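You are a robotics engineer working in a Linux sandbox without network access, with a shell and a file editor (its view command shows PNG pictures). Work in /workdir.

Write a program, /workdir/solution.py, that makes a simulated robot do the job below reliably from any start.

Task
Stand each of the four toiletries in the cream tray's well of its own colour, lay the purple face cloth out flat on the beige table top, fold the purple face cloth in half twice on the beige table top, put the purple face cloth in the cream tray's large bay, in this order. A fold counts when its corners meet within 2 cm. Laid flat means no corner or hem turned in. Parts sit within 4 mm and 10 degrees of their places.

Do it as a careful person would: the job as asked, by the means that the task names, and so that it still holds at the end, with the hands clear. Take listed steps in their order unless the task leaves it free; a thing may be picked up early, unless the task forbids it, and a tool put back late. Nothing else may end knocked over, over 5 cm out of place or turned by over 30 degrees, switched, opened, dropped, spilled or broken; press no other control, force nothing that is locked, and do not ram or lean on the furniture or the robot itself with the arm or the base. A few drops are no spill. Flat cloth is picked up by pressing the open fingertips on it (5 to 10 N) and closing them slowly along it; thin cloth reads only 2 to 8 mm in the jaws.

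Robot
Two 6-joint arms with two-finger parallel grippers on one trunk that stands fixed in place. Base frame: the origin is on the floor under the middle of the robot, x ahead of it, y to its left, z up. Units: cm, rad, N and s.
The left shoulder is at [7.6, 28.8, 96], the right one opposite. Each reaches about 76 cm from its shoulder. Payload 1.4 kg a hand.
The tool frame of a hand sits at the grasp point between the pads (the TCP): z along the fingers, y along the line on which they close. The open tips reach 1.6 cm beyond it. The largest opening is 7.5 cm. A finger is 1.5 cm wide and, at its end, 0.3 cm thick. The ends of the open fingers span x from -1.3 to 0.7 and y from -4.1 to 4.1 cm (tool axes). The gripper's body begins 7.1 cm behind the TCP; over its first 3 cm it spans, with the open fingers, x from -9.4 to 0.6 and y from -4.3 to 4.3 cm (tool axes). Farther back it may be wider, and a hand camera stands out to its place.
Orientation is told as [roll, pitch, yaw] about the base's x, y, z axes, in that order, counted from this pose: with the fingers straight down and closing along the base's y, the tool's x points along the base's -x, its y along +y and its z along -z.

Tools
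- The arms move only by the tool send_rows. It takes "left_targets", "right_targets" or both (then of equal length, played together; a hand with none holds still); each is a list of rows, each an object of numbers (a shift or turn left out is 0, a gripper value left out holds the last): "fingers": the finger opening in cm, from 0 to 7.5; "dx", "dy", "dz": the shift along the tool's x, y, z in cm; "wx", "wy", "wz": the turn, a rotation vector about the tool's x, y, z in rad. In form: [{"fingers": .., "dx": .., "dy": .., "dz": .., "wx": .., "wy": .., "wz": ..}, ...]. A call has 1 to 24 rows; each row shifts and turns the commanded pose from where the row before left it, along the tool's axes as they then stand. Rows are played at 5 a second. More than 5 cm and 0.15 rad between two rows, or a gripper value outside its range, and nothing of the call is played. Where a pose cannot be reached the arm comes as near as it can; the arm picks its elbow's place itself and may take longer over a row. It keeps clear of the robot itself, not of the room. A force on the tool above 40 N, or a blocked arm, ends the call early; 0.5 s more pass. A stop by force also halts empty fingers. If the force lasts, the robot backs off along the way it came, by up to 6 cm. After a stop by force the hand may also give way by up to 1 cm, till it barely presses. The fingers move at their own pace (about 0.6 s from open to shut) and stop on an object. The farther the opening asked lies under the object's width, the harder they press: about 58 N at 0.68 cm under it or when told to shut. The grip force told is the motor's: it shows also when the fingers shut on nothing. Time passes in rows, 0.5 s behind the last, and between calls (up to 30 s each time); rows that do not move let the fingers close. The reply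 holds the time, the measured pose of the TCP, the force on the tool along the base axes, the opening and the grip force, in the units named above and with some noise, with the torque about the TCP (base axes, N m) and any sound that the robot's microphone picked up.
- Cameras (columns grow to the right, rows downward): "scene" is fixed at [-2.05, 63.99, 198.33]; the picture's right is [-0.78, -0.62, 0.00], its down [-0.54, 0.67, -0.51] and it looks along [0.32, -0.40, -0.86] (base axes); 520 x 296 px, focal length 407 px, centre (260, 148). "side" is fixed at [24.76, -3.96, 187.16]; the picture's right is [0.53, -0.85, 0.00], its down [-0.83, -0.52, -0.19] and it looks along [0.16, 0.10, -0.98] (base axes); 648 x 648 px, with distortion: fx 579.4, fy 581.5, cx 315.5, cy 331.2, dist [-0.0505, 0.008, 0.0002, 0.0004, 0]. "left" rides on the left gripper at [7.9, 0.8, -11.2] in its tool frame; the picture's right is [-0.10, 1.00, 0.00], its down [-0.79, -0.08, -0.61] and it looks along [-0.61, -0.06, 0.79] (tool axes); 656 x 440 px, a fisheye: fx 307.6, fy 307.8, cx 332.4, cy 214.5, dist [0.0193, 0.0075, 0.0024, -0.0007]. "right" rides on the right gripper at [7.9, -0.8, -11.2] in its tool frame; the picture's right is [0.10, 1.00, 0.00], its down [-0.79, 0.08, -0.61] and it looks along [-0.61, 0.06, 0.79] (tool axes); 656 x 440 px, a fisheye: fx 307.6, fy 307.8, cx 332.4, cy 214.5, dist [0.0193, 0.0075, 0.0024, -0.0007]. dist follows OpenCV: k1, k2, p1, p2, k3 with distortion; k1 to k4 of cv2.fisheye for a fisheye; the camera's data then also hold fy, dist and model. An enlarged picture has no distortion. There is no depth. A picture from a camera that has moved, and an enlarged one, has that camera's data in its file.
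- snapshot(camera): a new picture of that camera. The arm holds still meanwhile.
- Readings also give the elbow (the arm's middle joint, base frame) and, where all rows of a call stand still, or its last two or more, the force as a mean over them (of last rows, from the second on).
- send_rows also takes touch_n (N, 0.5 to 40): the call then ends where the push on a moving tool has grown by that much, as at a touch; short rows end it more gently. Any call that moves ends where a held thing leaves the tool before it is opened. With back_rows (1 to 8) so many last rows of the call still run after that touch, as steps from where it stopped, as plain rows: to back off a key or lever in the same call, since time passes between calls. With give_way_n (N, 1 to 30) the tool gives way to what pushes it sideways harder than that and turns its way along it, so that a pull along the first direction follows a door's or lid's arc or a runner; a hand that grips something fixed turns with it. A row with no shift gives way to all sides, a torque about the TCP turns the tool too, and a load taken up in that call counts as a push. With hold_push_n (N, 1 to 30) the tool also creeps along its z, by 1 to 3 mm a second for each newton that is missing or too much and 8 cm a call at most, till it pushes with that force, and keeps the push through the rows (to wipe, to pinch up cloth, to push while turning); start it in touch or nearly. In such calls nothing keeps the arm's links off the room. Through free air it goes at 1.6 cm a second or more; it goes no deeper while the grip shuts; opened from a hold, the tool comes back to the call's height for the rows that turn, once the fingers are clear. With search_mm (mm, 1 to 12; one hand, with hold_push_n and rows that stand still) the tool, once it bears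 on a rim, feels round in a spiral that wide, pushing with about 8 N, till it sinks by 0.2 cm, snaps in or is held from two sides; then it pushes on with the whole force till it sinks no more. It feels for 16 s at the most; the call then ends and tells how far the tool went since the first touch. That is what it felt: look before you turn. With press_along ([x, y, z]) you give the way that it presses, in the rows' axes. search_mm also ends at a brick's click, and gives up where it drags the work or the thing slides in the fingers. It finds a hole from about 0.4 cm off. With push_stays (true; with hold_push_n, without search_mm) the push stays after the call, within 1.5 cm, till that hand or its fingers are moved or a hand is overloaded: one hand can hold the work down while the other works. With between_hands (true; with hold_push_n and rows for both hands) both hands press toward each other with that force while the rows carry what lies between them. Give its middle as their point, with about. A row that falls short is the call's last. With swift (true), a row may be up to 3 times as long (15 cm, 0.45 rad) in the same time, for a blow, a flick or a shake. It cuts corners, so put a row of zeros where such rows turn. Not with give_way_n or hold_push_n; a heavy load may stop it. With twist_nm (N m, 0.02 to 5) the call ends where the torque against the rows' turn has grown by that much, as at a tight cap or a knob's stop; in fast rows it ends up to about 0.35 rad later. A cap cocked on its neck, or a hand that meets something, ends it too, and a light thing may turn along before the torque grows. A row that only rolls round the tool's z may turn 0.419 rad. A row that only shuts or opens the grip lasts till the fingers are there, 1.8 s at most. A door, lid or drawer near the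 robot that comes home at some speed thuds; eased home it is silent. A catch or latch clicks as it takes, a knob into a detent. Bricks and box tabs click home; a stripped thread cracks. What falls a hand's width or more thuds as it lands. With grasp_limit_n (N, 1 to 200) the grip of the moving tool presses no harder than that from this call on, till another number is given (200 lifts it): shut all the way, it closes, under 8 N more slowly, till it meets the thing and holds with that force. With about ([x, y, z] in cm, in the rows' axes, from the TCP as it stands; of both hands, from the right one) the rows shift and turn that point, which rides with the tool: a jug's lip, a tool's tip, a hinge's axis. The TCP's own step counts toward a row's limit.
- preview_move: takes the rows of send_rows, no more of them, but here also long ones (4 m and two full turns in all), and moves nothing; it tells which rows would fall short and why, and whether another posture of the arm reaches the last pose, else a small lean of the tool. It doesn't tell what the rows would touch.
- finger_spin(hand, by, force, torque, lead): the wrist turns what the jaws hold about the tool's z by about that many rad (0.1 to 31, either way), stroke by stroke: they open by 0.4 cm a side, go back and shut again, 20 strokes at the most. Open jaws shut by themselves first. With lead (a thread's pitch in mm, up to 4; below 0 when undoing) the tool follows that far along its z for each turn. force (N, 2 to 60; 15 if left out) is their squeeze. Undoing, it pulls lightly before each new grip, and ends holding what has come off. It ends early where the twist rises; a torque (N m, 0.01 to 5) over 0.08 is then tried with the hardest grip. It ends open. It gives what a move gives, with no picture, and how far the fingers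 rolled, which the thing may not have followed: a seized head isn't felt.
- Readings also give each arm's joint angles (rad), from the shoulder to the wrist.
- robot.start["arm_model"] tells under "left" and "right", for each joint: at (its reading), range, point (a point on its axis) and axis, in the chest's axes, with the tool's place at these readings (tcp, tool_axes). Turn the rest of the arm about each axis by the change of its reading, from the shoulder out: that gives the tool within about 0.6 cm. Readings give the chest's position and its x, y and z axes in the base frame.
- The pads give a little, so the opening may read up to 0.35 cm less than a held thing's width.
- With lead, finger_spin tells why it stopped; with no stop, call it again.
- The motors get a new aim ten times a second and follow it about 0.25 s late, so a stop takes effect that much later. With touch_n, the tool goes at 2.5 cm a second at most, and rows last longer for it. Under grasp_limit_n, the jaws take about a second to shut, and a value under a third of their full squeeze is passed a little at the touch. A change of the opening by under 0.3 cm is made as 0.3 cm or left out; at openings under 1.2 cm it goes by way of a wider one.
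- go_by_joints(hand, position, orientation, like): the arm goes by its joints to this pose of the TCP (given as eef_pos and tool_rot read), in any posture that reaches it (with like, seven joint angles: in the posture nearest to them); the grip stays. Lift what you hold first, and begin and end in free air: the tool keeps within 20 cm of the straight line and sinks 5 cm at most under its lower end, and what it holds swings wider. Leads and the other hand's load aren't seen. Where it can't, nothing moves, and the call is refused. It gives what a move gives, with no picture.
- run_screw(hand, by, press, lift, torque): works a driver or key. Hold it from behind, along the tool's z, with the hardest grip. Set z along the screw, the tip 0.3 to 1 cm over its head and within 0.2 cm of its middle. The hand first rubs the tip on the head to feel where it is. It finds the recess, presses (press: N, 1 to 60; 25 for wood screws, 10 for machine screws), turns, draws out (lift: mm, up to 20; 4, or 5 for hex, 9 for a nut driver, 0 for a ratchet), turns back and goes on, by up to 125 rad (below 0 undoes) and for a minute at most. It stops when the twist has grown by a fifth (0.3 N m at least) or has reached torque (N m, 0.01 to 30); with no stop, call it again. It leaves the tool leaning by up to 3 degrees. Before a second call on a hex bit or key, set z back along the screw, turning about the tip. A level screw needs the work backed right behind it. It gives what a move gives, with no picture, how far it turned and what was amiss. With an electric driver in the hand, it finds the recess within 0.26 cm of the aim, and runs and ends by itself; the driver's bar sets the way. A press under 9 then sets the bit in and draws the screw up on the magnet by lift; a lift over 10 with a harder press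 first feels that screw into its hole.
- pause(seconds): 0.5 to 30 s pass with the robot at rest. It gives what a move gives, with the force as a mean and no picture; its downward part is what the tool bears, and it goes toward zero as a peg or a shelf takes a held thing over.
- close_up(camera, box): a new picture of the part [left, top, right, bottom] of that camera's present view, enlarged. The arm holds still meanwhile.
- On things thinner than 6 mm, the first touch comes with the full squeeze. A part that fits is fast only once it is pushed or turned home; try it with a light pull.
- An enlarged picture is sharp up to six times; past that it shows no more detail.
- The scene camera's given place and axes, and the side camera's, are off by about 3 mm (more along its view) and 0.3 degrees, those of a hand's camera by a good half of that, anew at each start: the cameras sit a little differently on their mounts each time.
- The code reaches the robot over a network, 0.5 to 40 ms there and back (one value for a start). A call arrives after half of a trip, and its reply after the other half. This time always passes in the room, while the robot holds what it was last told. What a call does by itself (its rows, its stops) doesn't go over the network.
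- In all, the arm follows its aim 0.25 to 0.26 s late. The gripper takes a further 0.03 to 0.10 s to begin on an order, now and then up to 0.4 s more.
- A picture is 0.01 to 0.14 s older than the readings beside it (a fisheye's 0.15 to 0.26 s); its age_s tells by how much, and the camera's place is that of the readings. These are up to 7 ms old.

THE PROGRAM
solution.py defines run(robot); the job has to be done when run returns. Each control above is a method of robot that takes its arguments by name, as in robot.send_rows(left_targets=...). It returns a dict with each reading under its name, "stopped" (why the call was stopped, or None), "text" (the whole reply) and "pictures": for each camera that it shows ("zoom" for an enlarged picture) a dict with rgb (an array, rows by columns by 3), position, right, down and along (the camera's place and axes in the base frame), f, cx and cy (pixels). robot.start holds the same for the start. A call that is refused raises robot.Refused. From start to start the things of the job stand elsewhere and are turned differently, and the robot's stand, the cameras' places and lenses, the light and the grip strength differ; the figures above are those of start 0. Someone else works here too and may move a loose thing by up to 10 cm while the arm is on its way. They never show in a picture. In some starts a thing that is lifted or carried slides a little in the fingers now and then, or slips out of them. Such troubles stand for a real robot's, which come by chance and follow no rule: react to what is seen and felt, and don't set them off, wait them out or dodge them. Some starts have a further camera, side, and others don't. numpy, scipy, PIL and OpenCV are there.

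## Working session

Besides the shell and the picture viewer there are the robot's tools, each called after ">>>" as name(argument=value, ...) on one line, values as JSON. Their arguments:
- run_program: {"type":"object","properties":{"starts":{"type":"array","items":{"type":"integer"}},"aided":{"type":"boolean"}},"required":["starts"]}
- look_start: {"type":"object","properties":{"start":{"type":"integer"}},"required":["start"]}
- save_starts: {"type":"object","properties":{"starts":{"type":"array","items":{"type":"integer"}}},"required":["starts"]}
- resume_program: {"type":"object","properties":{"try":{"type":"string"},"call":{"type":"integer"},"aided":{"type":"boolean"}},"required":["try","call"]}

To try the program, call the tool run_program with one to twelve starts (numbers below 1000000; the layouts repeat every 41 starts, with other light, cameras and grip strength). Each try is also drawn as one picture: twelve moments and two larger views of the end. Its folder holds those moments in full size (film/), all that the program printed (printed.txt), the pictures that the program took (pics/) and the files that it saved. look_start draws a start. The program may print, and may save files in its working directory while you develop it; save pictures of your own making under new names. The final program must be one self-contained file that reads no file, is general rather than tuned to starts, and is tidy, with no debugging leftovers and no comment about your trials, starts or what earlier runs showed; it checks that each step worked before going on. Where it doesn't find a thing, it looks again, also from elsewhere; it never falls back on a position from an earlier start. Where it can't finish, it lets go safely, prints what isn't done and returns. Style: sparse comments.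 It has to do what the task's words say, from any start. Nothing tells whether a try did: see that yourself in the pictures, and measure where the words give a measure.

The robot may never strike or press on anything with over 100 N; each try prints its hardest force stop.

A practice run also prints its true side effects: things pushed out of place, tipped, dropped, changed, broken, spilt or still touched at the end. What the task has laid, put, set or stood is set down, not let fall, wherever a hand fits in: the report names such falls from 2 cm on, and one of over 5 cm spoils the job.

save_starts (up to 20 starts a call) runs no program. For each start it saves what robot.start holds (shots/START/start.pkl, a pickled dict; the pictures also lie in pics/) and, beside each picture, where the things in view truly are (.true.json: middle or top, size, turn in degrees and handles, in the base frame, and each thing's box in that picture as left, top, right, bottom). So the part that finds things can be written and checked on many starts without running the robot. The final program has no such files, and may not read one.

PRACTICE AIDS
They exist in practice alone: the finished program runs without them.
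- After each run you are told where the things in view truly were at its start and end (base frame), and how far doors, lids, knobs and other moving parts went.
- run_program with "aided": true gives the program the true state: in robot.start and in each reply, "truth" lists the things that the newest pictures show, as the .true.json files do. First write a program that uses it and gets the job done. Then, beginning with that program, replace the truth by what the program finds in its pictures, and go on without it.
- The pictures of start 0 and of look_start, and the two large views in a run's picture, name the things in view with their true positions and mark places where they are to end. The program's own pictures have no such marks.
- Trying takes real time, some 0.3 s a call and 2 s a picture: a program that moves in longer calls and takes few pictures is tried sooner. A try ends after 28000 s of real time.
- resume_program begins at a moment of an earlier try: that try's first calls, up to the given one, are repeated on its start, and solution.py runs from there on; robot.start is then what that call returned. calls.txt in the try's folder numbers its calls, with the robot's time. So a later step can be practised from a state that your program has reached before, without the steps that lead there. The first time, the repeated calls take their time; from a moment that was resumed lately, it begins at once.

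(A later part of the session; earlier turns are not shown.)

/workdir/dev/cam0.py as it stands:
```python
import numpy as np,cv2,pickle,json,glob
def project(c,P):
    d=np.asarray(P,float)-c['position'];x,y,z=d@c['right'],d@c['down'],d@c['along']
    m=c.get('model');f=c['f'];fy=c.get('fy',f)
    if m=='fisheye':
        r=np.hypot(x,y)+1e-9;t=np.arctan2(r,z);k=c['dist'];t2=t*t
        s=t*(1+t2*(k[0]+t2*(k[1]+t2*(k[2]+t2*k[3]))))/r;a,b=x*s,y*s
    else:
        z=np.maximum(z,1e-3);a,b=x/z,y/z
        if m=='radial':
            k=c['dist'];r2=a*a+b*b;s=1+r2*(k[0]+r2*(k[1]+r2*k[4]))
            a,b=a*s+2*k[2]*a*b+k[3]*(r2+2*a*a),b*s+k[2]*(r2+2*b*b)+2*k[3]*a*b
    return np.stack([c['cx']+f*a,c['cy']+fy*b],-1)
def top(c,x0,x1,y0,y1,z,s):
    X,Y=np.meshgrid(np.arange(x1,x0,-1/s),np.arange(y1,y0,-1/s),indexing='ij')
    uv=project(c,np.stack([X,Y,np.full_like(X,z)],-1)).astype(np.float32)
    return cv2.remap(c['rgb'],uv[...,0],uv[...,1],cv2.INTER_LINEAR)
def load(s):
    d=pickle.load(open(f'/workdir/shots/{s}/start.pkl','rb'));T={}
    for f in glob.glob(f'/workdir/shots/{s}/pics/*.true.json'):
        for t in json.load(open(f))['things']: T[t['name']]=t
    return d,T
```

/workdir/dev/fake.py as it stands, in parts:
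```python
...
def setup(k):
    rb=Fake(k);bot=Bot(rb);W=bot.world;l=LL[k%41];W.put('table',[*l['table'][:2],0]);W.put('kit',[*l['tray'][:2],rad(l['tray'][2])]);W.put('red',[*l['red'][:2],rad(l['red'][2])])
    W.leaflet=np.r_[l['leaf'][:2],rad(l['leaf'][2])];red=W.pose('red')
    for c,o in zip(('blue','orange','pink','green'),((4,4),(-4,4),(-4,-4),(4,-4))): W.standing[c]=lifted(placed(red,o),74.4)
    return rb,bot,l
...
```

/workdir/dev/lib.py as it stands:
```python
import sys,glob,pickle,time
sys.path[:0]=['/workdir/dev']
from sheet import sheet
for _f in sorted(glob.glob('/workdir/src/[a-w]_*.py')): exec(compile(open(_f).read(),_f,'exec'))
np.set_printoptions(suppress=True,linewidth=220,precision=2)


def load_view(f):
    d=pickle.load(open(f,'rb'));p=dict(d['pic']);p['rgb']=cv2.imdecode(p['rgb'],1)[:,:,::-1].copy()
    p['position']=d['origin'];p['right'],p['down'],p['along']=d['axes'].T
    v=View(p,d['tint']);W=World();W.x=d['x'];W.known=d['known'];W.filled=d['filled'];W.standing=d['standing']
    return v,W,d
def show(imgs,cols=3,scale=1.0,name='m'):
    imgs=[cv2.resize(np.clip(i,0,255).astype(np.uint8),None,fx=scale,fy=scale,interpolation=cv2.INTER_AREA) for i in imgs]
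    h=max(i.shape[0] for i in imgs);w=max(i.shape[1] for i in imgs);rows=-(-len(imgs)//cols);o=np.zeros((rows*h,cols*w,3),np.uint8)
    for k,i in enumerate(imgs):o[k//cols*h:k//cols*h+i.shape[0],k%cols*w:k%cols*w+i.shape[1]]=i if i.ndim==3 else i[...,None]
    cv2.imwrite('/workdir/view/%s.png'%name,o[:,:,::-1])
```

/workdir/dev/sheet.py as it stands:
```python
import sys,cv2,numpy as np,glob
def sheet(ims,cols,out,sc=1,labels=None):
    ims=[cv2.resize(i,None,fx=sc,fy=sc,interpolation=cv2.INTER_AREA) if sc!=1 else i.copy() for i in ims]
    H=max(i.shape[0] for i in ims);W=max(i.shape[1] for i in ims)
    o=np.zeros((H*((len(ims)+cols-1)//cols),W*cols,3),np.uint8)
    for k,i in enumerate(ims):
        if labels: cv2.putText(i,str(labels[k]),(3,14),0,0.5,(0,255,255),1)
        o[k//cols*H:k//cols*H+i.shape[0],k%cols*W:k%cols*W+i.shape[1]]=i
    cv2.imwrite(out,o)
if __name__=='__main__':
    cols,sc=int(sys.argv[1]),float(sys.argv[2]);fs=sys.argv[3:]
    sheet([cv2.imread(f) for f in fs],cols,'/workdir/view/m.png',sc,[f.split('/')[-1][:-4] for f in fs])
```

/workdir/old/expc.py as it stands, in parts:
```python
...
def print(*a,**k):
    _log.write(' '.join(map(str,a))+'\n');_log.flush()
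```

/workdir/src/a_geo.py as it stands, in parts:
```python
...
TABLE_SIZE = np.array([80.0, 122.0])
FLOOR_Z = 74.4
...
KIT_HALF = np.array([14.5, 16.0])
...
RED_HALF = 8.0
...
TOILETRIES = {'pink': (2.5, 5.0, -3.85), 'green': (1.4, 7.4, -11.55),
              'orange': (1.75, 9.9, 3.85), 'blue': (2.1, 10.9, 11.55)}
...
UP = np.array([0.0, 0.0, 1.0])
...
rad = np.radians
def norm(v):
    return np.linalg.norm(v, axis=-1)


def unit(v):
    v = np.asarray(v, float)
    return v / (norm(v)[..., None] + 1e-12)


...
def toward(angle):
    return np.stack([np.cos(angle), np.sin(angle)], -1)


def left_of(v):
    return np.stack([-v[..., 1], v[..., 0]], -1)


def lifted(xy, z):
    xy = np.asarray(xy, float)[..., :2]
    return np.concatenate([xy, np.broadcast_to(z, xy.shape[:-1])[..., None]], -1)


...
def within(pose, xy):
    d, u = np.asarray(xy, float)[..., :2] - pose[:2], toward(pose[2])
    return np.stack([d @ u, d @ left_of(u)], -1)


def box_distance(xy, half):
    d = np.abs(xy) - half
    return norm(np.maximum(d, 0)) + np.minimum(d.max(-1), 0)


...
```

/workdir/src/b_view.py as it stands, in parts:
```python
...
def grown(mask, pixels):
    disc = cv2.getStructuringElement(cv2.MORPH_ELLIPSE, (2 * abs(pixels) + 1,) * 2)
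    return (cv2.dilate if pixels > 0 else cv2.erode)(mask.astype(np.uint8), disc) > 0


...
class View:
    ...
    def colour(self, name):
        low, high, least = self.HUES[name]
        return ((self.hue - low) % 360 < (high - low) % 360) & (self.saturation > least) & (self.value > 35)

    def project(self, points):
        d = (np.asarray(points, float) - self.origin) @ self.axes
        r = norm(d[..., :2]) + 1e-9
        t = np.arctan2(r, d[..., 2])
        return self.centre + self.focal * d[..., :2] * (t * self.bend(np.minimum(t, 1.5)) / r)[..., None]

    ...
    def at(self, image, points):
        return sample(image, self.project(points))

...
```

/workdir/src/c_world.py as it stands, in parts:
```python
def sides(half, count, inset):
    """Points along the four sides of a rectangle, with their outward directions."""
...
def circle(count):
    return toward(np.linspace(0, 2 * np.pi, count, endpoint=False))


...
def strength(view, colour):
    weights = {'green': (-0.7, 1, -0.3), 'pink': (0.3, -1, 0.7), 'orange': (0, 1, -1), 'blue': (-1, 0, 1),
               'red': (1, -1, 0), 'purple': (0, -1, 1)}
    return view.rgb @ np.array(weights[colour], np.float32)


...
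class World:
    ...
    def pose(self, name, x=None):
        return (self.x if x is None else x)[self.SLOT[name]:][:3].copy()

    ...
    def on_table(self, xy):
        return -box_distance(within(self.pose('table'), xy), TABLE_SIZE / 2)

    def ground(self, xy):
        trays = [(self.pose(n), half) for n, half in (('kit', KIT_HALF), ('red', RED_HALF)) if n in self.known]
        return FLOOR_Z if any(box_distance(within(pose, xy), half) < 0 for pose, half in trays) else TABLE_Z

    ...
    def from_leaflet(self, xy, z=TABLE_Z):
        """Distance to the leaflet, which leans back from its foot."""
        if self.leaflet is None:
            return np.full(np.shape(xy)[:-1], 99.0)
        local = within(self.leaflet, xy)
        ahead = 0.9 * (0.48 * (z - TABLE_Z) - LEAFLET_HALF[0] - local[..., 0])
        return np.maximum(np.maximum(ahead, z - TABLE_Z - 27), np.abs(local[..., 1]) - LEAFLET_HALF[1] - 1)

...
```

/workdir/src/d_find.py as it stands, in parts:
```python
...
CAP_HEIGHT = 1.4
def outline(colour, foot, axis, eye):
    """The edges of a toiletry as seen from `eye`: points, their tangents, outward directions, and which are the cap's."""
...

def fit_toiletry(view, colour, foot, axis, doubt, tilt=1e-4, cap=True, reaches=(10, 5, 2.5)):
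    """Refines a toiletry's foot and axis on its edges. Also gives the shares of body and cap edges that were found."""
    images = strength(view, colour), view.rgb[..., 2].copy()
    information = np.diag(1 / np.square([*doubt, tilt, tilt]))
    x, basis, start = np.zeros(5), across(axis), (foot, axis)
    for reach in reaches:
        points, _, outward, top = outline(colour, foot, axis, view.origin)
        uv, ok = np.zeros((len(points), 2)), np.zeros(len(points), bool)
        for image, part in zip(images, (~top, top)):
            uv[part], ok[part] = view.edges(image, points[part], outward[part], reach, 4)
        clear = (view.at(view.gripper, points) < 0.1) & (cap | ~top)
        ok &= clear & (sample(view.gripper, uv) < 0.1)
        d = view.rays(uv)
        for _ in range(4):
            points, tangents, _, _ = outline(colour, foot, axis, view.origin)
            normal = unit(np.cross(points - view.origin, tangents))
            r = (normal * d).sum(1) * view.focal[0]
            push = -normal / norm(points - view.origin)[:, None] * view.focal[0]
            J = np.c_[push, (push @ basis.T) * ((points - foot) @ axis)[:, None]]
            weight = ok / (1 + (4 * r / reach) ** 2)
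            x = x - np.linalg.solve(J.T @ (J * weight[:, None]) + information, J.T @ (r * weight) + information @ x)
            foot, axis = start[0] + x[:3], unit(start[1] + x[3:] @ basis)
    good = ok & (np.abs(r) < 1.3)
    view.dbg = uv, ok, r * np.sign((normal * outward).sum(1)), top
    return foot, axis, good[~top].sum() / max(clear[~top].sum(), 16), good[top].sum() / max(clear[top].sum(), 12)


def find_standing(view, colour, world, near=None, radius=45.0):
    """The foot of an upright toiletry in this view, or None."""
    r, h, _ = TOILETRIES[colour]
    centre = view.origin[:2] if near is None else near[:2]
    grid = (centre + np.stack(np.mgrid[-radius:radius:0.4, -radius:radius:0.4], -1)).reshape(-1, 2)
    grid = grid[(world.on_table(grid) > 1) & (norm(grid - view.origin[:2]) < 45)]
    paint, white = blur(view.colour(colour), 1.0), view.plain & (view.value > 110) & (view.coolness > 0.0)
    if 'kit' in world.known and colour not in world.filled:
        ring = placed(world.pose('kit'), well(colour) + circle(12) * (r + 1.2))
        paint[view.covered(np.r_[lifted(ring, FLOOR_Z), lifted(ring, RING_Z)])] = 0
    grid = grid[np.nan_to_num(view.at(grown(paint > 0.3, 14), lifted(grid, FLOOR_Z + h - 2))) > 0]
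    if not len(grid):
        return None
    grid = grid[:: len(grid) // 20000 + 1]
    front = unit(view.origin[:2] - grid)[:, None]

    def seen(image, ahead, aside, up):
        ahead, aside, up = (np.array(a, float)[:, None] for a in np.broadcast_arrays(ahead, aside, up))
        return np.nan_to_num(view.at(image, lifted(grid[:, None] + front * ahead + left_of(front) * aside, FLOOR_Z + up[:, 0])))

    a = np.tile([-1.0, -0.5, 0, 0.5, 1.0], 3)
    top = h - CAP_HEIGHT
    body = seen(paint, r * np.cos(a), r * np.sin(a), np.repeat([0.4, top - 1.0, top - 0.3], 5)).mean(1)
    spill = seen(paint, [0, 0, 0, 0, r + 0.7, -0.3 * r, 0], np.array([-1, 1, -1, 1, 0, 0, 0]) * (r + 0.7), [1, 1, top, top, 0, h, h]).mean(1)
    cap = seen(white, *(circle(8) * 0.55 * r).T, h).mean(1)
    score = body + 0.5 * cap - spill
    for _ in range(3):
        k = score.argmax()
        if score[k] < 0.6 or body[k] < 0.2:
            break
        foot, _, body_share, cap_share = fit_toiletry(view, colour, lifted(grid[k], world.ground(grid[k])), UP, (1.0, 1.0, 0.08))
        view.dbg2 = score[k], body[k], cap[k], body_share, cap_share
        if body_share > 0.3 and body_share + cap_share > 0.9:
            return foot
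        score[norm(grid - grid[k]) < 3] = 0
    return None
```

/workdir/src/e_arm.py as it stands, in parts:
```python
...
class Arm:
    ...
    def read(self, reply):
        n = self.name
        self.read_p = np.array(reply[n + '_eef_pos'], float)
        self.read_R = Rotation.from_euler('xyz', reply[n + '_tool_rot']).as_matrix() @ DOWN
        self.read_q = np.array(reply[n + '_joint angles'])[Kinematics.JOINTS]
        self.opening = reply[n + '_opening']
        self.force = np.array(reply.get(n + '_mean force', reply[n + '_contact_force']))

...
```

View /workdir/view/m.png

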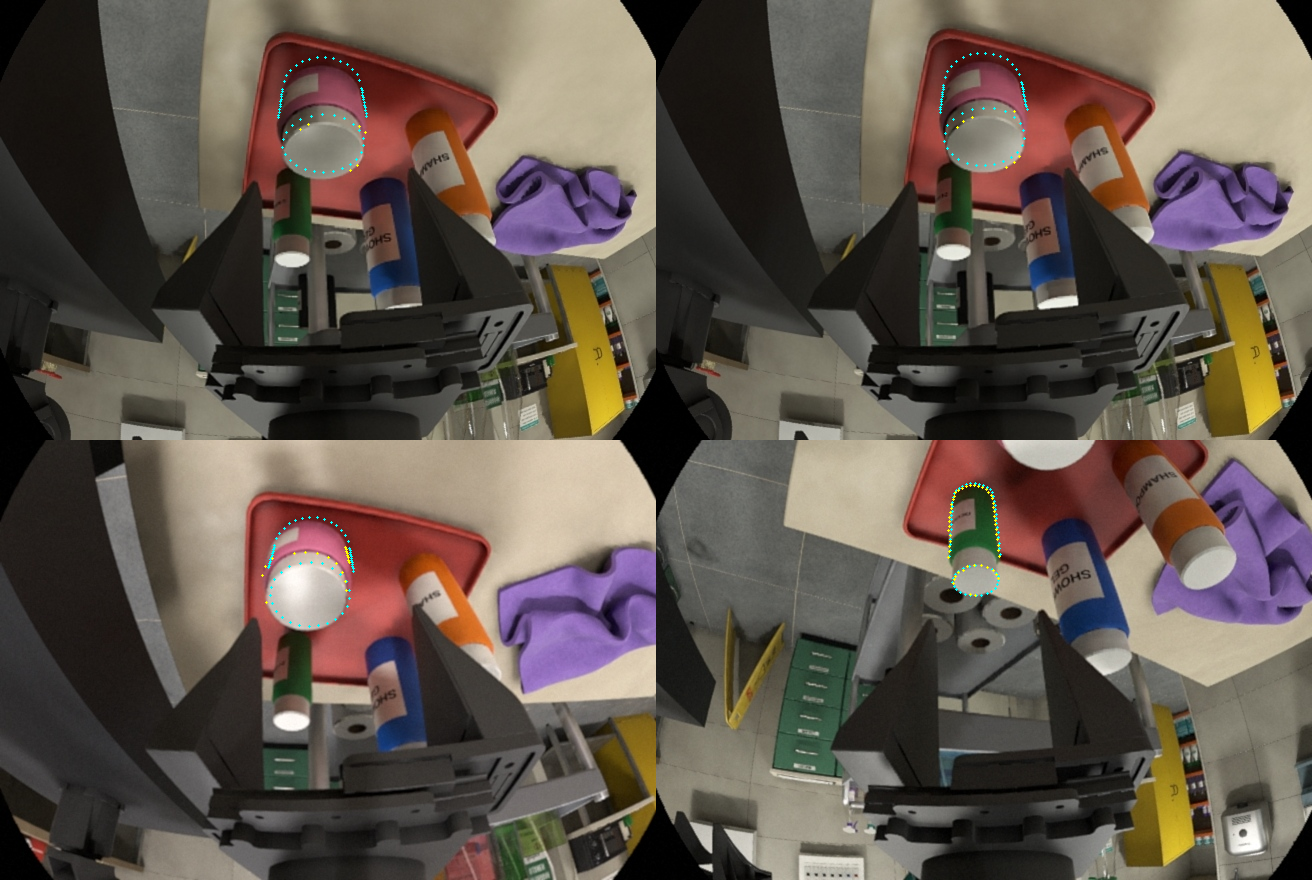

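```bash
cd /workdir && cat > dev/t.py <<'E'
exec(open('/workdir/dev/lib.py').read())
I=[]
for f in ['016_start5/v009','016_start12/v009']:
    v,W,d=load_view('runs/'+f+'.pkl');c='pink';S=np.s_[20:220,220:440]
    I+=[v.rgb[S],v.colour(c)[S]*255,strength(v,c)[S]*2+60,((v.rgb[...,2]-v.rgb[...,1])/(v.value+20)*400+60)[S],v.rgb.min(2)[S]]
    print(v.tint,v.rgb[85,340],v.hue[85,340],v.saturation[85,340],v.rgb[85,380],v.hue[85,380],v.rgb[70,330],v.hue[70,330])
show(I,5,1.2)
E
python3 dev/t.py
```

```text
[1.06 1.   0.84] [117.18  60.23  87.96] 330.98953 0.48500714 [75.7  23.55 22.14] 1.83163 [79.54 39.55 58.22] 332.37598
[1.08 1.   0.88] [86.05 28.   29.68] 358.73117 0.67453027 [88.84 29.13 28.24] 1.2402037 [61.64 15.22 14.57] 0.8534011
```

View /workdir/view/m.png

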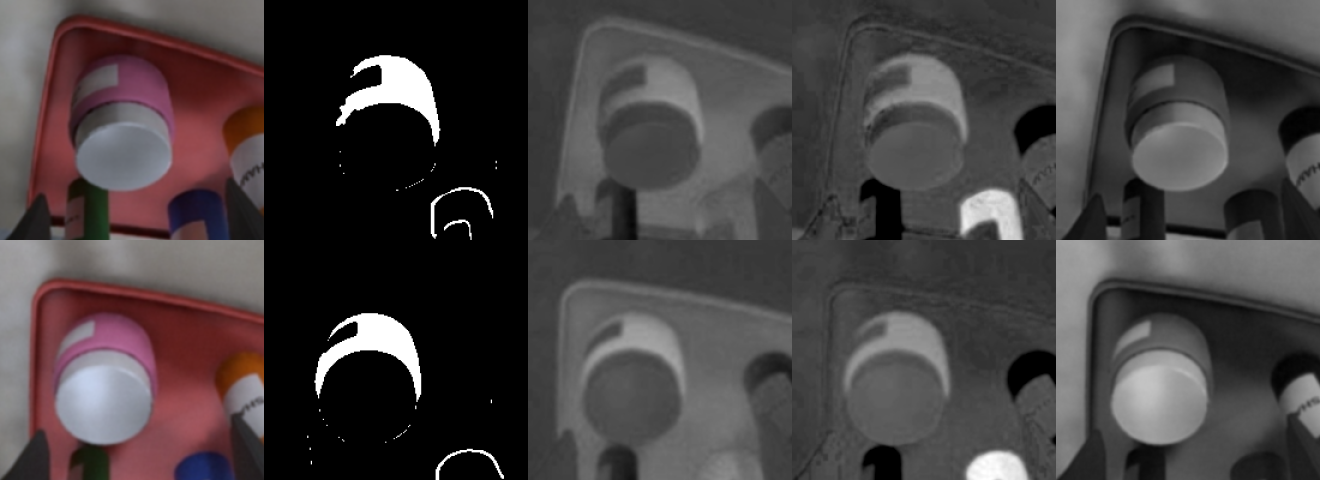

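```bash
cd /workdir && python3 - <<'E'
s=open('src/d_find.py').read()
s=s.replace("""    grid = grid[np.nan_to_num(view.at(grown(paint > 0.3, 14), lifted(grid, FLOOR_Z + h - 2))) > 0]
""","""    top, facing = h - CAP_HEIGHT, grid + r * unit(view.origin[:2] - grid)
    grid = grid[np.nan_to_num(view.at(grown(paint > 0.3, 8), lifted(facing, FLOOR_Z + top - 0.5))) > 0]
""").replace("""    top = h - CAP_HEIGHT
    body = seen""","""    body = seen""")
s=s.replace("images = strength(view, colour), view.rgb[..., 2].copy()","images = purity(view, colour), view.rgb[..., 2].copy()")
s=s.replace('''def fit_toiletry(''','''def purity(view, colour):
    return strength(view, 'purple' if colour == 'pink' else colour) * 180 / (view.value + 20)


def fit_toiletry(''')
open('src/d_find.py','w').write(s)
E
cat > dev/t.py <<'E'
exec(open('/workdir/dev/lib.py').read())
NAMES = dict(blue='shower gel bottle', orange='shampoo bottle', pink='hand cream jar', green='deodorant stick')
for run in sys.argv[1:]:
  for f in sorted(glob.glob('runs/%s/v*.pkl'%run)):
    v,W,d=load_view(f);o=[]
    for c in TOILETRIES:
        t=np.array(d['T'][NAMES[c]]['centre'])
        if norm(t[:2]-v.origin[:2])>22 or (d['held'] and d['held'][0]==c):continue
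        v.dbg2=[0]*5
        r=find_standing(v,c,W,t,14)
        o.append('%s %s %s'%(c[0],None if r is None else (r-t)[:2],np.round(np.array(v.dbg2[3:],float),1)))
    if o:print(f[-8:-4],d['arm'][0],'z%.0f'%v.origin[2],*o,sep=' | ')
E
python3 dev/t.py 016_start5 016_start13
```

```text
v002 | r | z109 | p [0.4  0.97] [0.6 1. ] | g [0.14 0.87] [0.5 1. ]
v004 | r | z109 | p [0.41 0.44] [0.7 1. ] | g None [0. 0.] | o [0.49 0.56] [0.4 1. ] | b [0.4  0.52] [0.6 0.9]
v006 | r | z109 | p [ 0.39 -0.02] [0.7 1. ] | g [ 0.46 -0.02] [0.6 1. ] | o None [0.2 1. ] | b [0.46 0.06] [0.6 1. ]
v008 | r | z109 | p [ 0.21 -0.13] [0.8 1. ] | g [ 0.25 -0.07] [1.  0.9] | o [0.24 0.06] [0.6 1. ] | b [ 0.26 -0.03] [0.8 0.9]
v009 | l | z91 | p [ 0.37 -0.65] [0.7 0.6] | g None [0.3 0.3] | o None [0.8 0. ] | b None [0.5 0. ]
v010 | r | z109 | p [ 0.1  -0.08] [0.8 1. ] | g None [0. 0.] | o [0.13 0.06] [0.6 1. ] | b [0.16 0.03] [0.7 1. ]
v011 | l | z91 | p [ 0.35 -0.64] [0.8 0.6] | g None [0.4 0.4] | o None [0.8 0.1]
v002 | r | z110 | p [-0.52  1.47] [0.5 0.9] | g [0.03 1.39] [1. 1.]
v004 | r | z109 | p [ 0.17 -0.15] [0.6 1. ] | g None [0. 0.] | o [ 0.38 -0.36] [0.7 1. ]
v008 | r | z109 | p [ 0.06 -0.3 ] [0.7 1. ] | g [ 0.12 -0.26] [0.8 1. ] | o [ 0.14 -0.28] [0.7 1. ] | b [ 0.17 -0.21] [0.8 1. ]
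v009 | r | z91 | p None [0. 0.] | g [ 0.14 -0.32] [0.9 0.5] | o None [0.3 1. ] | b [ 0.26 -0.28] [0.9 0.2]
v014 | r | z91 | g None [0.4 0.1]
v015 | l | z84 | p [ 0.53 -1.05] [0.6 0.4] | o None [0.2 0. ]
v016 | r | z109 | p [-0.09 -0.17] [0.7 1. ] | o [ 0.05 -0.26] [0.6 1. ] | b [ 0.04 -0.19] [0.9 1. ]
v017 | l | z84 | p [ 0.1  -0.34] [0.7 0.5] | o [ 0.1  -0.37] [0.8 0.2]
v018 | l | z84 | g [-0.15 -0.82] [0.6 0.7]
v019 | l | z82 | g None [0.4 0.2]
v020 | l | z82 | g None [0.5 0.2]
v021 | l | z82 | g None [0.6 0. ]
v022 | l | z83 | p None [0.2 0.1] | g [-0.23 -1.11] [0.6 0.8]
v023 | r | z98 | o [ 0.09 -0.18] [0.4 0.6] | b [ 0.24 -0.29] [0.8 0.8]
v025 | r | z97 | o [ 0.13 -0.12] [0.6 0.9]
v026 | l | z98 | p None [0.  0.4] | g None [0. 0.] | o [ 0.08 -0.19] [0.8 0.9]
v027 | l | z96 | p [0.41 0.29] [0.9 0.2] | g None [0. 0.]
v028 | l | z94 | p [0.35 0.32] [0.9 0.1] | g None [0. 0.]
v029 | l | z97 | p None [0. 0.] | g None [0. 0.] | o None [0.4 0.2]
v030 | r | z99 | b [ 0.12 -0.15] [0.6 0.8]
v032 | r | z98 | b [ 0.17 -0.1 ] [0.6 1. ]
v033 | l | z94 | p None [0. 0.] | g None [0. 0.] | b [ 0.08 -0.16] [0.5 0.9]
v034 | l | z92 | p None [0. 0.] | g None [0. 0.] | o [ 0.15 -0.03] [0.4 1. ]
v035 | l | z91 | p None [0. 0.] | g None [0. 0.] | o [ 0.11 -0.02] [0.5 0.9]
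v036 | l | z94 | p None [0. 0.] | g None [0. 0.] | o None [0. 0.] | b [-0.07  0.04] [0.4 0.8]
```

```bash
cd /workdir && cat > dev/t.py <<'E'
exec(open('/workdir/dev/lib.py').read())
NAMES = dict(blue='shower gel bottle', orange='shampoo bottle', pink='hand cream jar', green='deodorant stick')
I=[]
for f,c in [('5/v009','pink'),('13/v009','green'),('13/v015','pink'),('13/v023','orange'),('13/v027','pink'),('13/v026','orange'),('13/v030','blue'),('13/v033','blue'),('27/v009','green'),('13/v036','blue')]:
    v,W,d=load_view('runs/016_start'+f+'.pkl');t=np.array(d['T'][NAMES[c]]['centre']);foot=lifted(t,t[2]-TOILETRIES[c][1]/2)
    r=find_standing(v,c,W,t,14)
    ft,ax,b,cp=fit_toiletry(v,c,r if r is not None else foot,UP,(1,1,1),0.02)
    print(f,c,ft-foot,np.degrees(ax[:2]),round(b,2),round(cp,2),'res body %.1f cap %.1f'%tuple(np.median(v.dbg[2][v.dbg[1]&(v.dbg[3]==k)]) for k in (0,1)))
    P=v.project(outline(c,ft,ax,v.origin)[0]);m=P.mean(0).astype(int);x0,y0=np.clip(m-[65,85],0,None)
    im=cv2.resize(v.raw[y0:y0+170,x0:x0+130],None,fx=2,fy=2,interpolation=cv2.INTER_CUBIC)
    for u in P:cv2.circle(im,tuple(((u-[x0,y0])*2).astype(int)),1,(0,255,255),-1)
    for u,ok in zip(*v.dbg[:2]):
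        if ok:cv2.circle(im,tuple(((u-[x0,y0])*2).astype(int)),1,(255,255,0),-1)
    I.append(im)
show(I,5)
E
python3 dev/t.py
```

```text
5/v009 pink [ 0.34 -0.65  0.07] [0.36 1.09] 0.66 0.83 res body -0.1 cap 0.3
13/v009 green [ 0.22 -0.46 -0.27] [-0.19  1.57] 0.87 0.96 res body -0.0 cap 0.2
13/v015 pink [ 0.4  -0.86  0.33] [-0.63  1.09] 0.63 0.78 res body 0.0 cap 0.7
13/v023 orange [ 0.22 -0.27 -0.07] [-0.59  0.59] 0.53 0.58 res body 0.1 cap -0.0
13/v027 pink [0.18 0.43 0.66] [-1.8 -1.2] 0.76 0.5 res body 0.7 cap -0.7
13/v026 orange [ 0.1  -0.26 -0.1 ] [0.03 0.33] 0.76 0.96 res body -0.1 cap 0.0
13/v030 blue [ 0.25 -0.26  0.05] [-0.83  0.81] 0.89 0.88 res body 0.5 cap -0.1
13/v033 blue [ 0.23 -0.39 -0.22] [-0.15  0.66] 0.63 0.96 res body -0.3 cap 0.3
27/v009 green [ 0.47 -0.39 -0.42] [0.11 1.06] 0.76 0.67 res body -0.0 cap 0.2
13/v036 blue [ 0.08  0.09 -0.09] [-0.23 -0.46] 0.39 0.82 res body -0.1 cap 0.1
```

View /workdir/view/m.png

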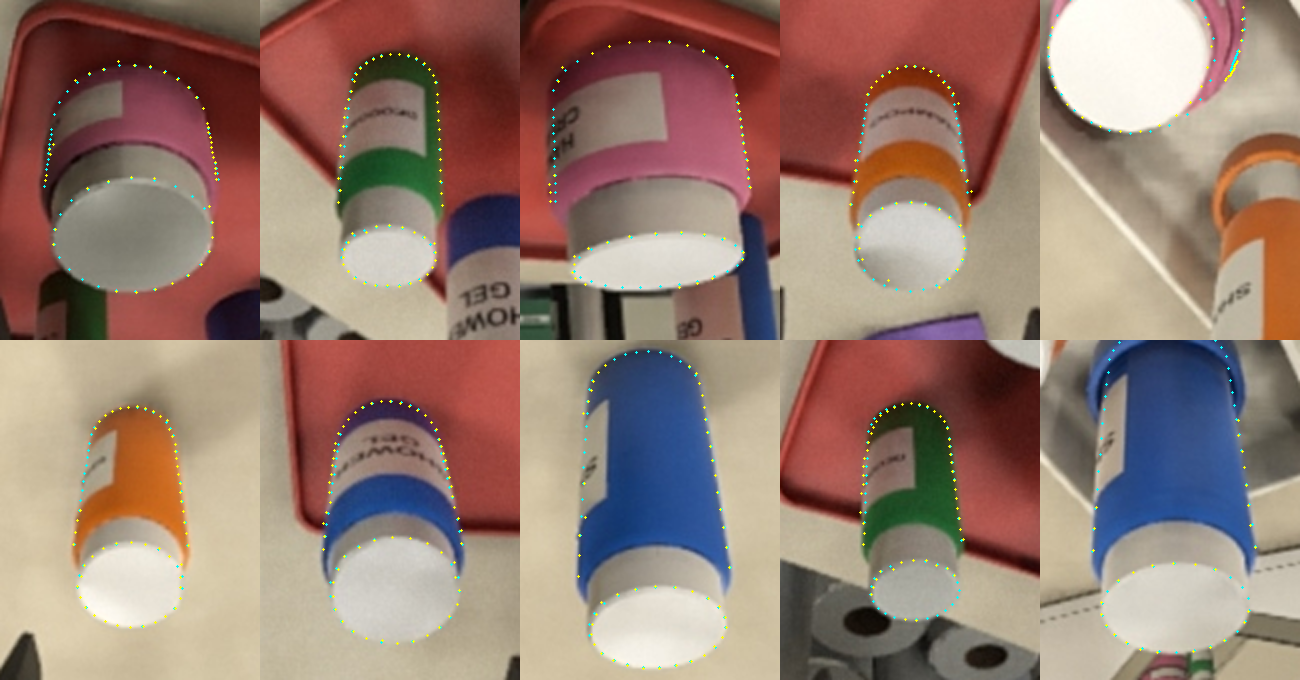

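```bash
cd /workdir && python3 - <<'E'
s=open('src/d_find.py').read()
s=s.replace("""        foot, _, body_share, cap_share = fit_toiletry(view, colour, lifted(grid[k], world.ground(grid[k])), UP, (1.0, 1.0, 0.08))""","""        foot, axis, body_share, cap_share = fit_toiletry(view, colour, lifted(grid[k], world.ground(grid[k])), UP, (1.0, 1.0, 0.15), 0.007)""")
s=s.replace("""            return foot
        score[""","""            return foot + (axis - UP) * (h - 3)
        score[""")
open('src/d_find.py','w').write(s)
E
cat > dev/finds.py <<'E'
exec(open('/workdir/dev/lib.py').read())
NAMES = dict(blue='shower gel bottle', orange='shampoo bottle', pink='hand cream jar', green='deodorant stick')
for run in sys.argv[1:]:
  for f in sorted(glob.glob('runs/%s/v*.pkl'%run)):
    v,W,d=load_view(f);o=[]
    for c in TOILETRIES:
        t=np.array(d['T'][NAMES[c]]['centre']);t[2]-=TOILETRIES[c][1]/2
        if norm(t[:2]-d['pose'][0][:2])>4 or (d['held'] and d['held'][0]==c):continue
        v.dbg2=[0]*5
        r=find_standing(v,c,W,t,14)
        o.append('%s %s %s'%(c[0],None if r is None else (r-t),np.round(np.array(v.dbg2[3:],float),1)))
    if o:print(f[-8:-4],d['arm'][0],'z%.0f'%v.origin[2],*o,sep=' | ')
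E
python3 dev/finds.py 016_start13 016_start27; grep -E "load|let go|carry" runs/016_start27/log.txt | cut -c1-200
```

```text
v008 | r | z109 | g [ 0.13 -0.25 -0.01] [0.9 1. ]
v009 | r | z91 | g [ 0.23 -0.37 -0.29] [0.9 0.8]
v014 | r | z91 | g None [0.4 0.5]
v015 | l | z84 | p [ 0.49 -1.    0.17] [0.6 0.4]
v017 | l | z84 | p [ 0.12 -0.37 -0.14] [0.7 0.5]
v022 | l | z83 | p None [0.3 0.1]
v023 | r | z98 | o [ 0.12 -0.19 -0.01] [0.5 0.6]
v025 | r | z97 | o [ 0.13 -0.11 -0.  ] [0.6 0.9]
v026 | l | z98 | o [ 0.09 -0.2  -0.07] [0.8 0.9]
v029 | l | z97 | o None [0.1 0.7]
v030 | r | z99 | b [ 0.15 -0.15  0.01] [0.8 0.9]
v032 | r | z98 | b [ 0.17 -0.11  0.01] [0.6 1. ]
v033 | l | z94 | b [ 0.18 -0.26 -0.19] [0.6 0.9]
v036 | l | z94 | b [-0.02  0.03 -0.04] [0.3 0.9]
v006 | r | z107 | p [0.33 0.12 0.04] [0.5 1. ]
v009 | l | z92 | g [ 0.42 -0.23 -0.27] [0.8 0.4]
v014 | l | z92 | g None [0.3 0.2]
v015 | l | z89 | p [ 0.47  0.   -0.19] [0.6 0.9]
v020 | l | z88 | p None [0.2 0.5]
v021 | l | z92 | o [0.32 0.04 0.04] [0.5 0.6]
v026 | l | z91 | o [ 0.19  0.08 -0.04] [0.4 0.9]
v027 | l | z89 | b [ 0.36 -0.16 -0.06] [0.6 0.8]
v033 | l | z89 | b [ 0.35 -0.03 -0.09] [0.7 0.8]
 17.4 carry green left None
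 42.8  load green off [ 0.06 -0.4 ] z 78.74 tilt [-0.11  1.32] moved [ 0.03 -0.05  0.03] share 0.73 true [-0.16 -0.32] [78.7, 86.1] 1
 46.8  load green off [-0.1  -0.12] z 76.56 tilt [ 0.16 -0.42] moved [-0.03 -0.02  0.07] share 0.65 true [-0.26 -0.22] [76.5, 84.0] 0
 51.0  load green off [-0.09 -0.36] z 76.6 tilt [ 0.07 -0.09] moved [-0.04  0.02  0.06] share 0.6 true [-0.26 -0.32] [76.5, 83.9] 1
 55.1  load green off [-0.01 -0.04] z 76.86 tilt [-0.08  0.76] moved [-0.01 -0.03 -0.02] share 0.64 true [-0.16 -0.02] [76.8, 84.2] 1
 61.3 let go green [58.02 43.99 74.4 ] None
 61.3 carry pink left None
 82.1  load pink off [-0.27 -0.43] z 78.86 tilt [ 1.5  -0.14] moved [ 0.09 -0.04  0.11] share 0.71 true [-0.33 -0.49] [78.7, 83.8] 1
 86.2  load pink off [-0.65 -0.04] z 76.24 tilt [0.48 0.57] moved [-0.44 -0.03 -0.17] share 0.43 true [-0.33 -0.09] [76.3, 81.3] 0
 90.2  load pink off [0.27 0.18] z 77.13 tilt [0.45 1.45] moved [0.31 0.02 0.25] share 0.6 true [0.27 0.11] [76.9, 82.0] 0
 94.3  load pink off [0.29 0.04] z 77.16 tilt [ 0.02 -0.93] moved [ 0.04 -0.02 -0.04] share 0.69 true [ 0.17 -0.09] [76.9, 82.2] 2
103.9 let go pink [58.69 51.61 74.4 ] None
103.9 carry orange left None
122.2  load orange off [-0.36 -0.61] z 78.77 tilt [0.41 1.43] moved [ 0.18 -0.07  0.07] share 0.73 true [-0.6  -0.76] [78.8, 88.8] 2
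124.5  load orange off [0.06 0.08] z 76.81 tilt [-0.27  0.14] moved [ 0.02 -0.02 -0.01] share 0.63 true [-0.2  -0.16] [76.9, 86.8] 0
128.5  load orange off [0.26 0.1 ] z 77.19 tilt [-0.25 -0.36] moved [ 0.05 -0.02 -0.07] share 0.57 true [-0.1  -0.16] [77.2, 87.1] 0
132.6  load orange off [ 0.08 -0.09] z 76.92 tilt [ 0.07 -0.1 ] moved [-0.04  0.01  0.02] share 0.6 true [-0.2  -0.36] [77.0, 87.0] 1
142.6 let go orange [59.37 59.2  74.4 ] [59.35 59.25 74.34]
142.6 carry blue left None
161.3  load blue off [-1.17 -0.83] z 77.74 tilt [0.91 1.25] moved [ 0.04 -0.18  0.2 ] share 0.93 true [-1.07 -0.73] [77.5, 88.7] 3
165.2  load blue off [-0.1  -0.13] z 76.58 tilt [0.44 0.65] moved [-0.03  0.01  0.  ] share 0.89 true [ 0.03 -0.23] [76.5, 87.5] 1
166.5  load blue off [-0.02  0.01] z 76.85 tilt [-0.11 -0.16] moved [-0.03 -0.    0.01] share 0.89 true [ 0.03 -0.13] [76.7, 87.7] 1
170.1  load blue off [0.85 0.68] z 77.03 tilt [-2.9  -2.15] moved [ 0.1   0.02 -0.06] share 1.0 true [0.53 0.37] [76.9, 88.0] 2
174.3  load blue off [0.02 0.  ] z 76.96 tilt [-0.2   0.14] moved [-0.08 -0.05  0.06] share 0.86 true [ 0.13 -0.03] [76.8, 87.9] 2
180.7 let go blue [60.1  66.81 74.4 ] [60.15 66.76 74.29]
```

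```bash
cd /workdir && cat > dev/t.py <<'E'
src=open('/workdir/dev/fake.py').read().split("if __name__")
exec(src[0])
edge=sides([14.75,14.75],9,0)[0];C=np.array([[-1,1],[1,1],[-1,-1],[1,-1]])*13.5
for k in range(41):
    rb,bot,l=setup(k);W=bot.world;W.standing={}
    P=np.stack(np.meshgrid(np.arange(40,56,1.),np.arange(-20,30,1.),rad(np.arange(-30,31,5))),-1).reshape(-1,3)
    def pts(e):u=toward(P[:,2])[:,None];return P[:,None,:2]+e[:,:1]*u+e[:,1:]*left_of(u)
    E=pts(edge);c=pts(C)
    r=np.maximum(norm(c[:,:2]-[6,30]).max(1),norm(c[:,2:]-[6,-30]).max(1))
    base=np.min([W.on_table(E).min(1)-1,W.from_leaflet(E).min(1)-1,box_distance(within(W.pose('kit'),E),KIT_HALF).min(1)],0)
    base[(E[...,0].min(1)<27)|(r>61)]=-9
    red=W.pose('red');t=W.pose('table');corner=t[:2]-TABLE_SIZE/2
    def best(red):
        g=base if red is None else np.minimum(base,box_distance(within(red,E),RED_HALF).min(1))
        s=np.minimum(g,4)-0.02*np.abs(np.degrees(P[:,2]))-0.03*r;i=s.argmax();return '%4.1f (%2.0f %3.0f %3.0f r%2.0f)'%(g[i],*P[i,:2],np.degrees(P[i,2]),r[i])
    print('%2d'%k,best(red),'| edge',best(np.r_[red[0],corner[1]+7,0]),'| corner',best(np.r_[max(corner[0]+7,26),corner[1]+7,0]),'| gone',best(None),'move %.0f'%(red[1]-corner[1]-7))
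E
python3 dev/t.py
```

```text
 0 -0.0 (43 -20   5 r61) | edge  1.7 (42  -6   0 r54) | corner  1.7 (42  -6   0 r54) | gone  4.6 (45  -9   0 r58) move 5
 1  3.6 (46  21 -15 r60) | edge  4.2 (42  11   0 r57) | corner  4.2 (42  11   0 r57) | gone  6.8 (42   0   0 r52) move 10
 2 -2.9 (48   3  -5 r59) | edge  1.4 (43  -1   0 r53) | corner  2.2 (50 -10  10 r60) | gone  4.2 (42  -4   0 r54) move 10
 3  4.6 (42  19   0 r61) | edge  4.2 (42  11   0 r57) | corner  4.2 (42  11   0 r57) | gone  6.8 (42   0   0 r52) move 5
 4  1.5 (50   3  -5 r60) | edge  4.2 (42   1   0 r53) | corner  4.2 (42   1   0 r53) | gone  5.2 (42   0   0 r52) move 6
 5 -2.0 (45  -1  -5 r57) | edge  0.2 (45  -3   0 r56) | corner  2.9 (51  -5   5 r61) | gone  4.8 (42  -8   0 r55) move 4
 6  5.5 (42   0   0 r52) | edge  5.5 (42   0   0 r52) | corner  5.5 (42   0   0 r52) | gone  5.5 (42   0   0 r52) move 8
 7 -2.2 (42  -8   0 r55) | edge  1.9 (50   3  -5 r60) | corner  2.4 (51  -5   5 r61) | gone  5.1 (42   0   0 r52) move 9
 8  4.0 (48   5 -15 r61) | edge  4.2 (42   1   0 r53) | corner  4.2 (42   1   0 r53) | gone  7.6 (42   0   0 r52) move 7
 9  0.2 (46  22 -15 r61) | edge  4.2 (42  16   0 r59) | corner  4.2 (42  16   0 r59) | gone  4.2 (42   2   0 r53) move 10
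10  3.6 (42  -1   0 r53) | edge  4.2 (42  -1   0 r53) | corner  4.2 (42  -1   0 r53) | gone  4.2 (42  -1   0 r53) move 7
11  4.7 (45   2   0 r56) | edge  4.8 (45   0   0 r55) | corner  4.8 (45   0   0 r55) | gone  4.8 (45   0   0 r55) move 4
12  4.3 (42  12   0 r57) | edge  4.2 (42   6   0 r54) | corner  4.2 (42   6   0 r54) | gone  6.7 (42   0   0 r52) move 6
13  3.5 (50  -5   5 r60) | edge  4.1 (45  -7   0 r58) | corner  4.1 (45  -7   0 r58) | gone  4.1 (45  -7   0 r58) move 8
14 -0.6 (42 -19   0 r61) | edge  3.2 (42  -8   0 r55) | corner  3.2 (42  -8   0 r55) | gone  4.7 (42 -19   0 r61) move 11
15  1.9 (43  14   0 r59) | edge  3.8 (42   6   0 r54) | corner  3.8 (42   6   0 r54) | gone  4.1 (42   0   0 r52) move 10
16  4.3 (42  19   0 r61) | edge  4.2 (42  11   0 r57) | corner  4.2 (42  11   0 r57) | gone  6.8 (42   0   0 r52) move 8
17  2.9 (42  19   0 r61) | edge  2.9 (42  19   0 r61) | corner  2.9 (42  19   0 r61) | gone  4.4 (42  -1   0 r53) move 6
18  3.4 (47   3   0 r58) | edge  4.8 (45   0   0 r55) | corner  4.8 (45   0   0 r55) | gone  4.8 (45   0   0 r55) move 8
19  4.2 (42  14   0 r58) | edge  4.2 (42   6   0 r54) | corner  4.2 (42   6   0 r54) | gone  6.4 (42   0   0 r52) move 8
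20  3.3 (43  10  -5 r55) | edge  4.2 (42   1   0 r53) | corner  4.2 (42   1   0 r53) | gone  6.8 (42   0   0 r52) move 10
21  1.1 (43  20  -5 r61) | edge  4.2 (42  16   0 r59) | corner  4.2 (42  16   0 r59) | gone  4.2 (42   2   0 r53) move 6
22  0.4 (46  10 -10 r56) | edge  4.3 (43   6  -5 r54) | corner  4.3 (43   6  -5 r54) | gone  6.8 (42   0   0 r52) move 9
23  4.0 (42  15   0 r59) | edge  4.2 (42   6   0 r54) | corner  4.2 (42   6   0 r54) | gone  6.8 (42   0   0 r52) move 8
24  2.1 (42  14   0 r58) | edge  2.2 (42   7   0 r55) | corner  3.3 (46   2 -20 r61) | gone  5.0 (42  -3   0 r53) move 7
25  1.5 (45  -1  -5 r57) | edge  4.2 (45  -4   0 r56) | corner  4.2 (45  -4   0 r56) | gone  4.8 (45  -4   0 r56) move 5
26  0.4 (42 -19   0 r61) | edge  3.2 (44  -5   0 r56) | corner  3.2 (44  -5   0 r56) | gone  4.6 (45  -6   0 r57) move 7
27  2.1 (46  21 -15 r60) | edge  4.0 (46  16  -5 r61) | corner  4.5 (46  16  -5 r61) | gone  4.2 (45   2   0 r56) move 6
28  4.8 (45  -8   0 r58) | edge  4.8 (45  -8   0 r58) | corner  4.8 (45  -8   0 r58) | gone  4.8 (45  -8   0 r58) move 3
29  3.6 (42  14   0 r58) | edge  4.2 (42   6   0 r54) | corner  4.2 (42   6   0 r54) | gone  4.7 (42   0   0 r52) move 8
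30 -1.8 (45   3   0 r56) | edge  1.5 (43  -1   0 r53) | corner  2.9 (50  -7  10 r61) | gone  4.0 (42  -5   0 r54) move 8
31  3.8 (44   9   0 r57) | edge  3.8 (44   2   0 r55) | corner  3.8 (44   2   0 r55) | gone  4.7 (45 -12   0 r60) move 6
32  4.1 (45   5 -10 r56) | edge  4.2 (42   1   0 r53) | corner  4.2 (42   1   0 r53) | gone  6.8 (42   0   0 r52) move 5
33  3.3 (43   5  -5 r53) | edge  4.2 (42   1   0 r53) | corner  4.2 (42   1   0 r53) | gone  4.6 (42   0   0 r52) move 5
34  3.8 (42  14   0 r58) | edge  4.1 (42   6   0 r54) | corner  4.1 (42   6   0 r54) | gone  4.3 (42   0   0 r52) move 8
35  4.3 (42   3   0 r53) | edge  6.8 (42   0   0 r52) | corner  6.8 (42   0   0 r52) | gone  6.8 (42   0   0 r52) move 10
36  4.6 (45  -6   0 r57) | edge  4.6 (45  -6   0 r57) | corner  4.6 (45  -6   0 r57) | gone  4.6 (45  -6   0 r57) move 7
37  3.1 (42   7   0 r55) | edge  3.8 (42  -4   0 r54) | corner  3.8 (42  -4   0 r54) | gone  4.0 (42 -14   0 r58) move 11
38  1.4 (50   3  -5 r60) | edge  4.2 (42   1   0 r53) | corner  4.2 (42   1   0 r53) | gone  6.0 (42   0   0 r52) move 6
39  4.3 (46  10 -20 r59) | edge  4.2 (42   6   0 r54) | corner  4.2 (42   6   0 r54) | gone 11.2 (42   0   0 r52) move 6
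40 -0.0 (42 -19   0 r61) | edge  1.5 (45  -7 -10 r61) | corner  1.8 (45  -7 -10 r61) | gone  4.4 (45 -12   0 r60) move 6
```

```bash
cd /workdir
ls runs; cat old/expc.py | head -120; cat old/exp6.py
```

```text
004_start0
005_start4
005_start6
006_start11
006_start20
007_start1
007_start12
007_start14
007_start17
007_start2
007_start21
007_start27
007_start28
007_start33
007_start39
007_start40
007_start7
008_start10
008_start36
008_start39
009_start36
010_start10
010_start36
011_start10
011_start36
011_start37
011_start39
012_start10
013_start10
014_start10
015_start10
016_start12
016_start13
016_start27
016_start5
import pickle,time
D=np.radians
def at(tip,R): return (np.array(tip,float)-R@TIP,R)
class X(Bot):
    def __init__(s,robot):
        super().__init__(robot);s.s=robot.start;s.t0=time.time();s.k=0;s.T={t['name']:t for t in robot.start.get('truth',[])}
        s.cams={n:c for n,c in robot.start.get('pictures',{}).items() if n in('scene','side')}
        if 'side' not in s.cams: s.cams['side']=s.snap('side')
    def cloth(s,r=None):
        r=r or s.last
        for t in r.get('truth',[]): s.T[t['name']]=t
        return s.T['purple face cloth']
    def corners(s): return np.array(s.cloth()['own_corners'])
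    def zoom(s,p,w,tag='',cam='side'):
        c=s.cams[cam];u,v=project(c,p);r=c['f']*w/np.linalg.norm(np.array(p)-c['position'])
        H,W=c['rgb'].shape[:2];ru=r*W/H
        z=s.robot.close_up(camera=cam,box=[int(max(0,u-ru)),int(max(0,v-r)),int(min(W,u+ru)),int(min(H,v+r))])
        s.cloth(z);s.save(z['pictures']['zoom']['rgb'],tag+'_'+cam)
    def snap(s,cam,tag=''):
        z=s.robot.snapshot(camera=cam)
        for t in z.get('truth',[]): s.T[t['name']]=t
        s.save(z['pictures'][cam]['rgb'],tag+'_'+cam);return z['pictures'][cam]
    def save(s,rgb,tag):
        s.k+=1;cv2.imwrite(f'e{s.k:02d}_{tag}.png',rgb[:,:,::-1])
    def say(s,tag,*names):
        c=s.cloth()
        print(tag,'t',s.last['time_s'],round(time.time()-s.t0),[(n[0],s.tip(n).round(1).tolist(),s.arms[n].opening) for n in names],c['own_corners'],c['lies_open'],c['top_z'],flush=True)
    def tip(s,n): a=s.arms[n];return a.p+a.R@TIP
    def pose(s,n,tip,close=None,up=8,least=0):
        a=s.arms[n];h=a.heading(tip)
        for lean in range(least,75,5):
            R0=tool(h,D(lean))
            if close is None: opts=[R0]
            else:
                d=(close-h)%np.pi-np.pi/2
                opts=[tool(h+d,D(lean)*np.cos(d),D(lean)*np.sin(-d)*k) for k in (0,)]
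            for R in opts:
                if all(m>.06 and q[2]>e for u,e in ((0,1.0),(up,.75)) for q,m in [a.kin.inverse(*at(np.array(tip)+[0,0,u],R),a.q)]): return R
        print('no pose',n,tip);return R0
    def to(s,least=0,**k):
        return {n:at(p,s.pose(n,p,up=1,least=least)) for n,p in k.items()}
    def pinch(s,spec,width,rows=1,z=72.3):
        s.swing({n:at([p[0],p[1],82],R) for n,(p,R) in spec.items()},fingers=width)
        s.play({n:[at([p[0],p[1],76],R),at([p[0],p[1],z],R)] for n,(p,R) in spec.items()},step=2,rest=1)
        s.take(s.robot.send_rows(**{n+'_targets':[{'fingers':float(f)} for f in np.linspace(width,0,rows+1)[1:]]+[{}] for n in spec}))
        s.say('shut',*spec)
_log=open('log.txt','w')
def print(*a,**k):
    _log.write(' '.join(map(str,a))+'\n');_log.flush()
def run(robot):
    b=X(robot);L,R=b.arms['left'],b.arms['right']
    T=b.T;t=T['cream shower kit tray'];r=T['red toiletry tray']
    ext=lambda o,hx,hy:abs(np.sin(D(o['yaw'])))*hx+abs(np.cos(D(o['yaw'])))*hy
    yc=(t['centre'][1]-ext(t,14.5,16)+r['centre'][1]+ext(r,8,8))/2+1
    x0=T['beige table top']['top'][0]-39.5+4
    def park():
        b.swing(dict(left=(np.array([20,42,97.]),tool(D(-30),D(10))),right=(np.array([20,-42,97.]),tool(D(30),D(10)))))
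    def grab(n,i):
        for k in range(4):
            c=b.corners();p=c[i]+unit((np.array(b.cloth()['centre'])-c[i])*[1,1,0])*(1.5+.4*k)
            Rt=b.pose(n,p)
            b.pinch({n:(p,Rt)},3.5,rows=[2,1,4,2][k],z=[72.3,72.3,73,71.5][k])
            b.snap(n,f'shut{i}')
            if b.arms[n].opening>.08:
                b.move({n:at([p[0],p[1],77],Rt)},step=2);return True
            b.move({n:at([p[0],p[1],82],Rt)},step=3)
    def drop(*ns):
        b.play({n:[at([*b.tip(n)[:2],74.6],b.arms[n].R)] for n in ns},step=2)
        b.take(robot.send_rows(**{n+'_targets':[{'fingers':3.5}] for n in ns}))
        b.play({n:[at([*b.tip(n)[:2],80],b.arms[n].R),at([*b.tip(n)[:2],90],b.pose(n,[*b.tip(n)[:2],90],up=1))] for n in ns},step=3)
    def lay(half):
        two=lambda x,z,h=half:b.to(left=[x,yc+h,z],right=[x,yc-h,z],least=10 if z>80 else 0)
        b.swing(two(x0+20,90,half-4),step=3)
        b.swing(two(x0+25,108,half-3),step=3)
        for h in (half-1,half,half+1):
            b.move(two(x0+25,108,h),rest=2);b.say('stretch %.1f'%(2*h),'left','right')
        b.zoom([x0+25,yc,95],24,'curtain','scene')
        b.swing(two(x0+33,106),step=2,rest=2)
        b.swing(two(x0+22,90),step=2.5)
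        b.swing(two(x0+10,79),step=2.5)
        b.swing(two(x0,76),step=2.5);b.say('laid','left','right')
        drop('left','right');park();b.zoom([x0+15,yc,74],24,'laid');b.say('free')
    park()
    b.swing(b.to(right=[*b.corners()[3][:2],92]))
    grab('right',3)
    b.swing(b.to(right=[*b.tip('right')[:2],92]),step=3)
    b.swing(b.to(right=[x0+36,yc-3,114]),step=3,rest=3)
    b.swing(b.to(right=[x0+24,yc-4,92]),step=2.5)
    b.swing(b.to(right=[x0+2,yc-6,77]),step=2.5);drop('right');park();b.zoom([x0+20,yc,74],26,'kite');b.say('kite')
    for it in range(3):
        c=b.corners()
        if it==0: pair=(3,0 if c[0][1]>c[2][1] else 2)
        else: pair=tuple(i for i in range(4) if i not in pair)
        l,r=sorted(pair,key=lambda i:-c[i][1])
        b.swing(b.to(right=[*c[r][:2],90]));ok=grab('right',r)
        if it==0: b.move(b.to(right=[x0+10,yc-11,78]),step=2.5);b.snap('left','drag');c=b.corners()
        b.swing(b.to(left=[*c[l][:2],90]));ok=grab('left',l) and ok
        lay(13)
        if b.cloth()['lies_open']>.97: break
```

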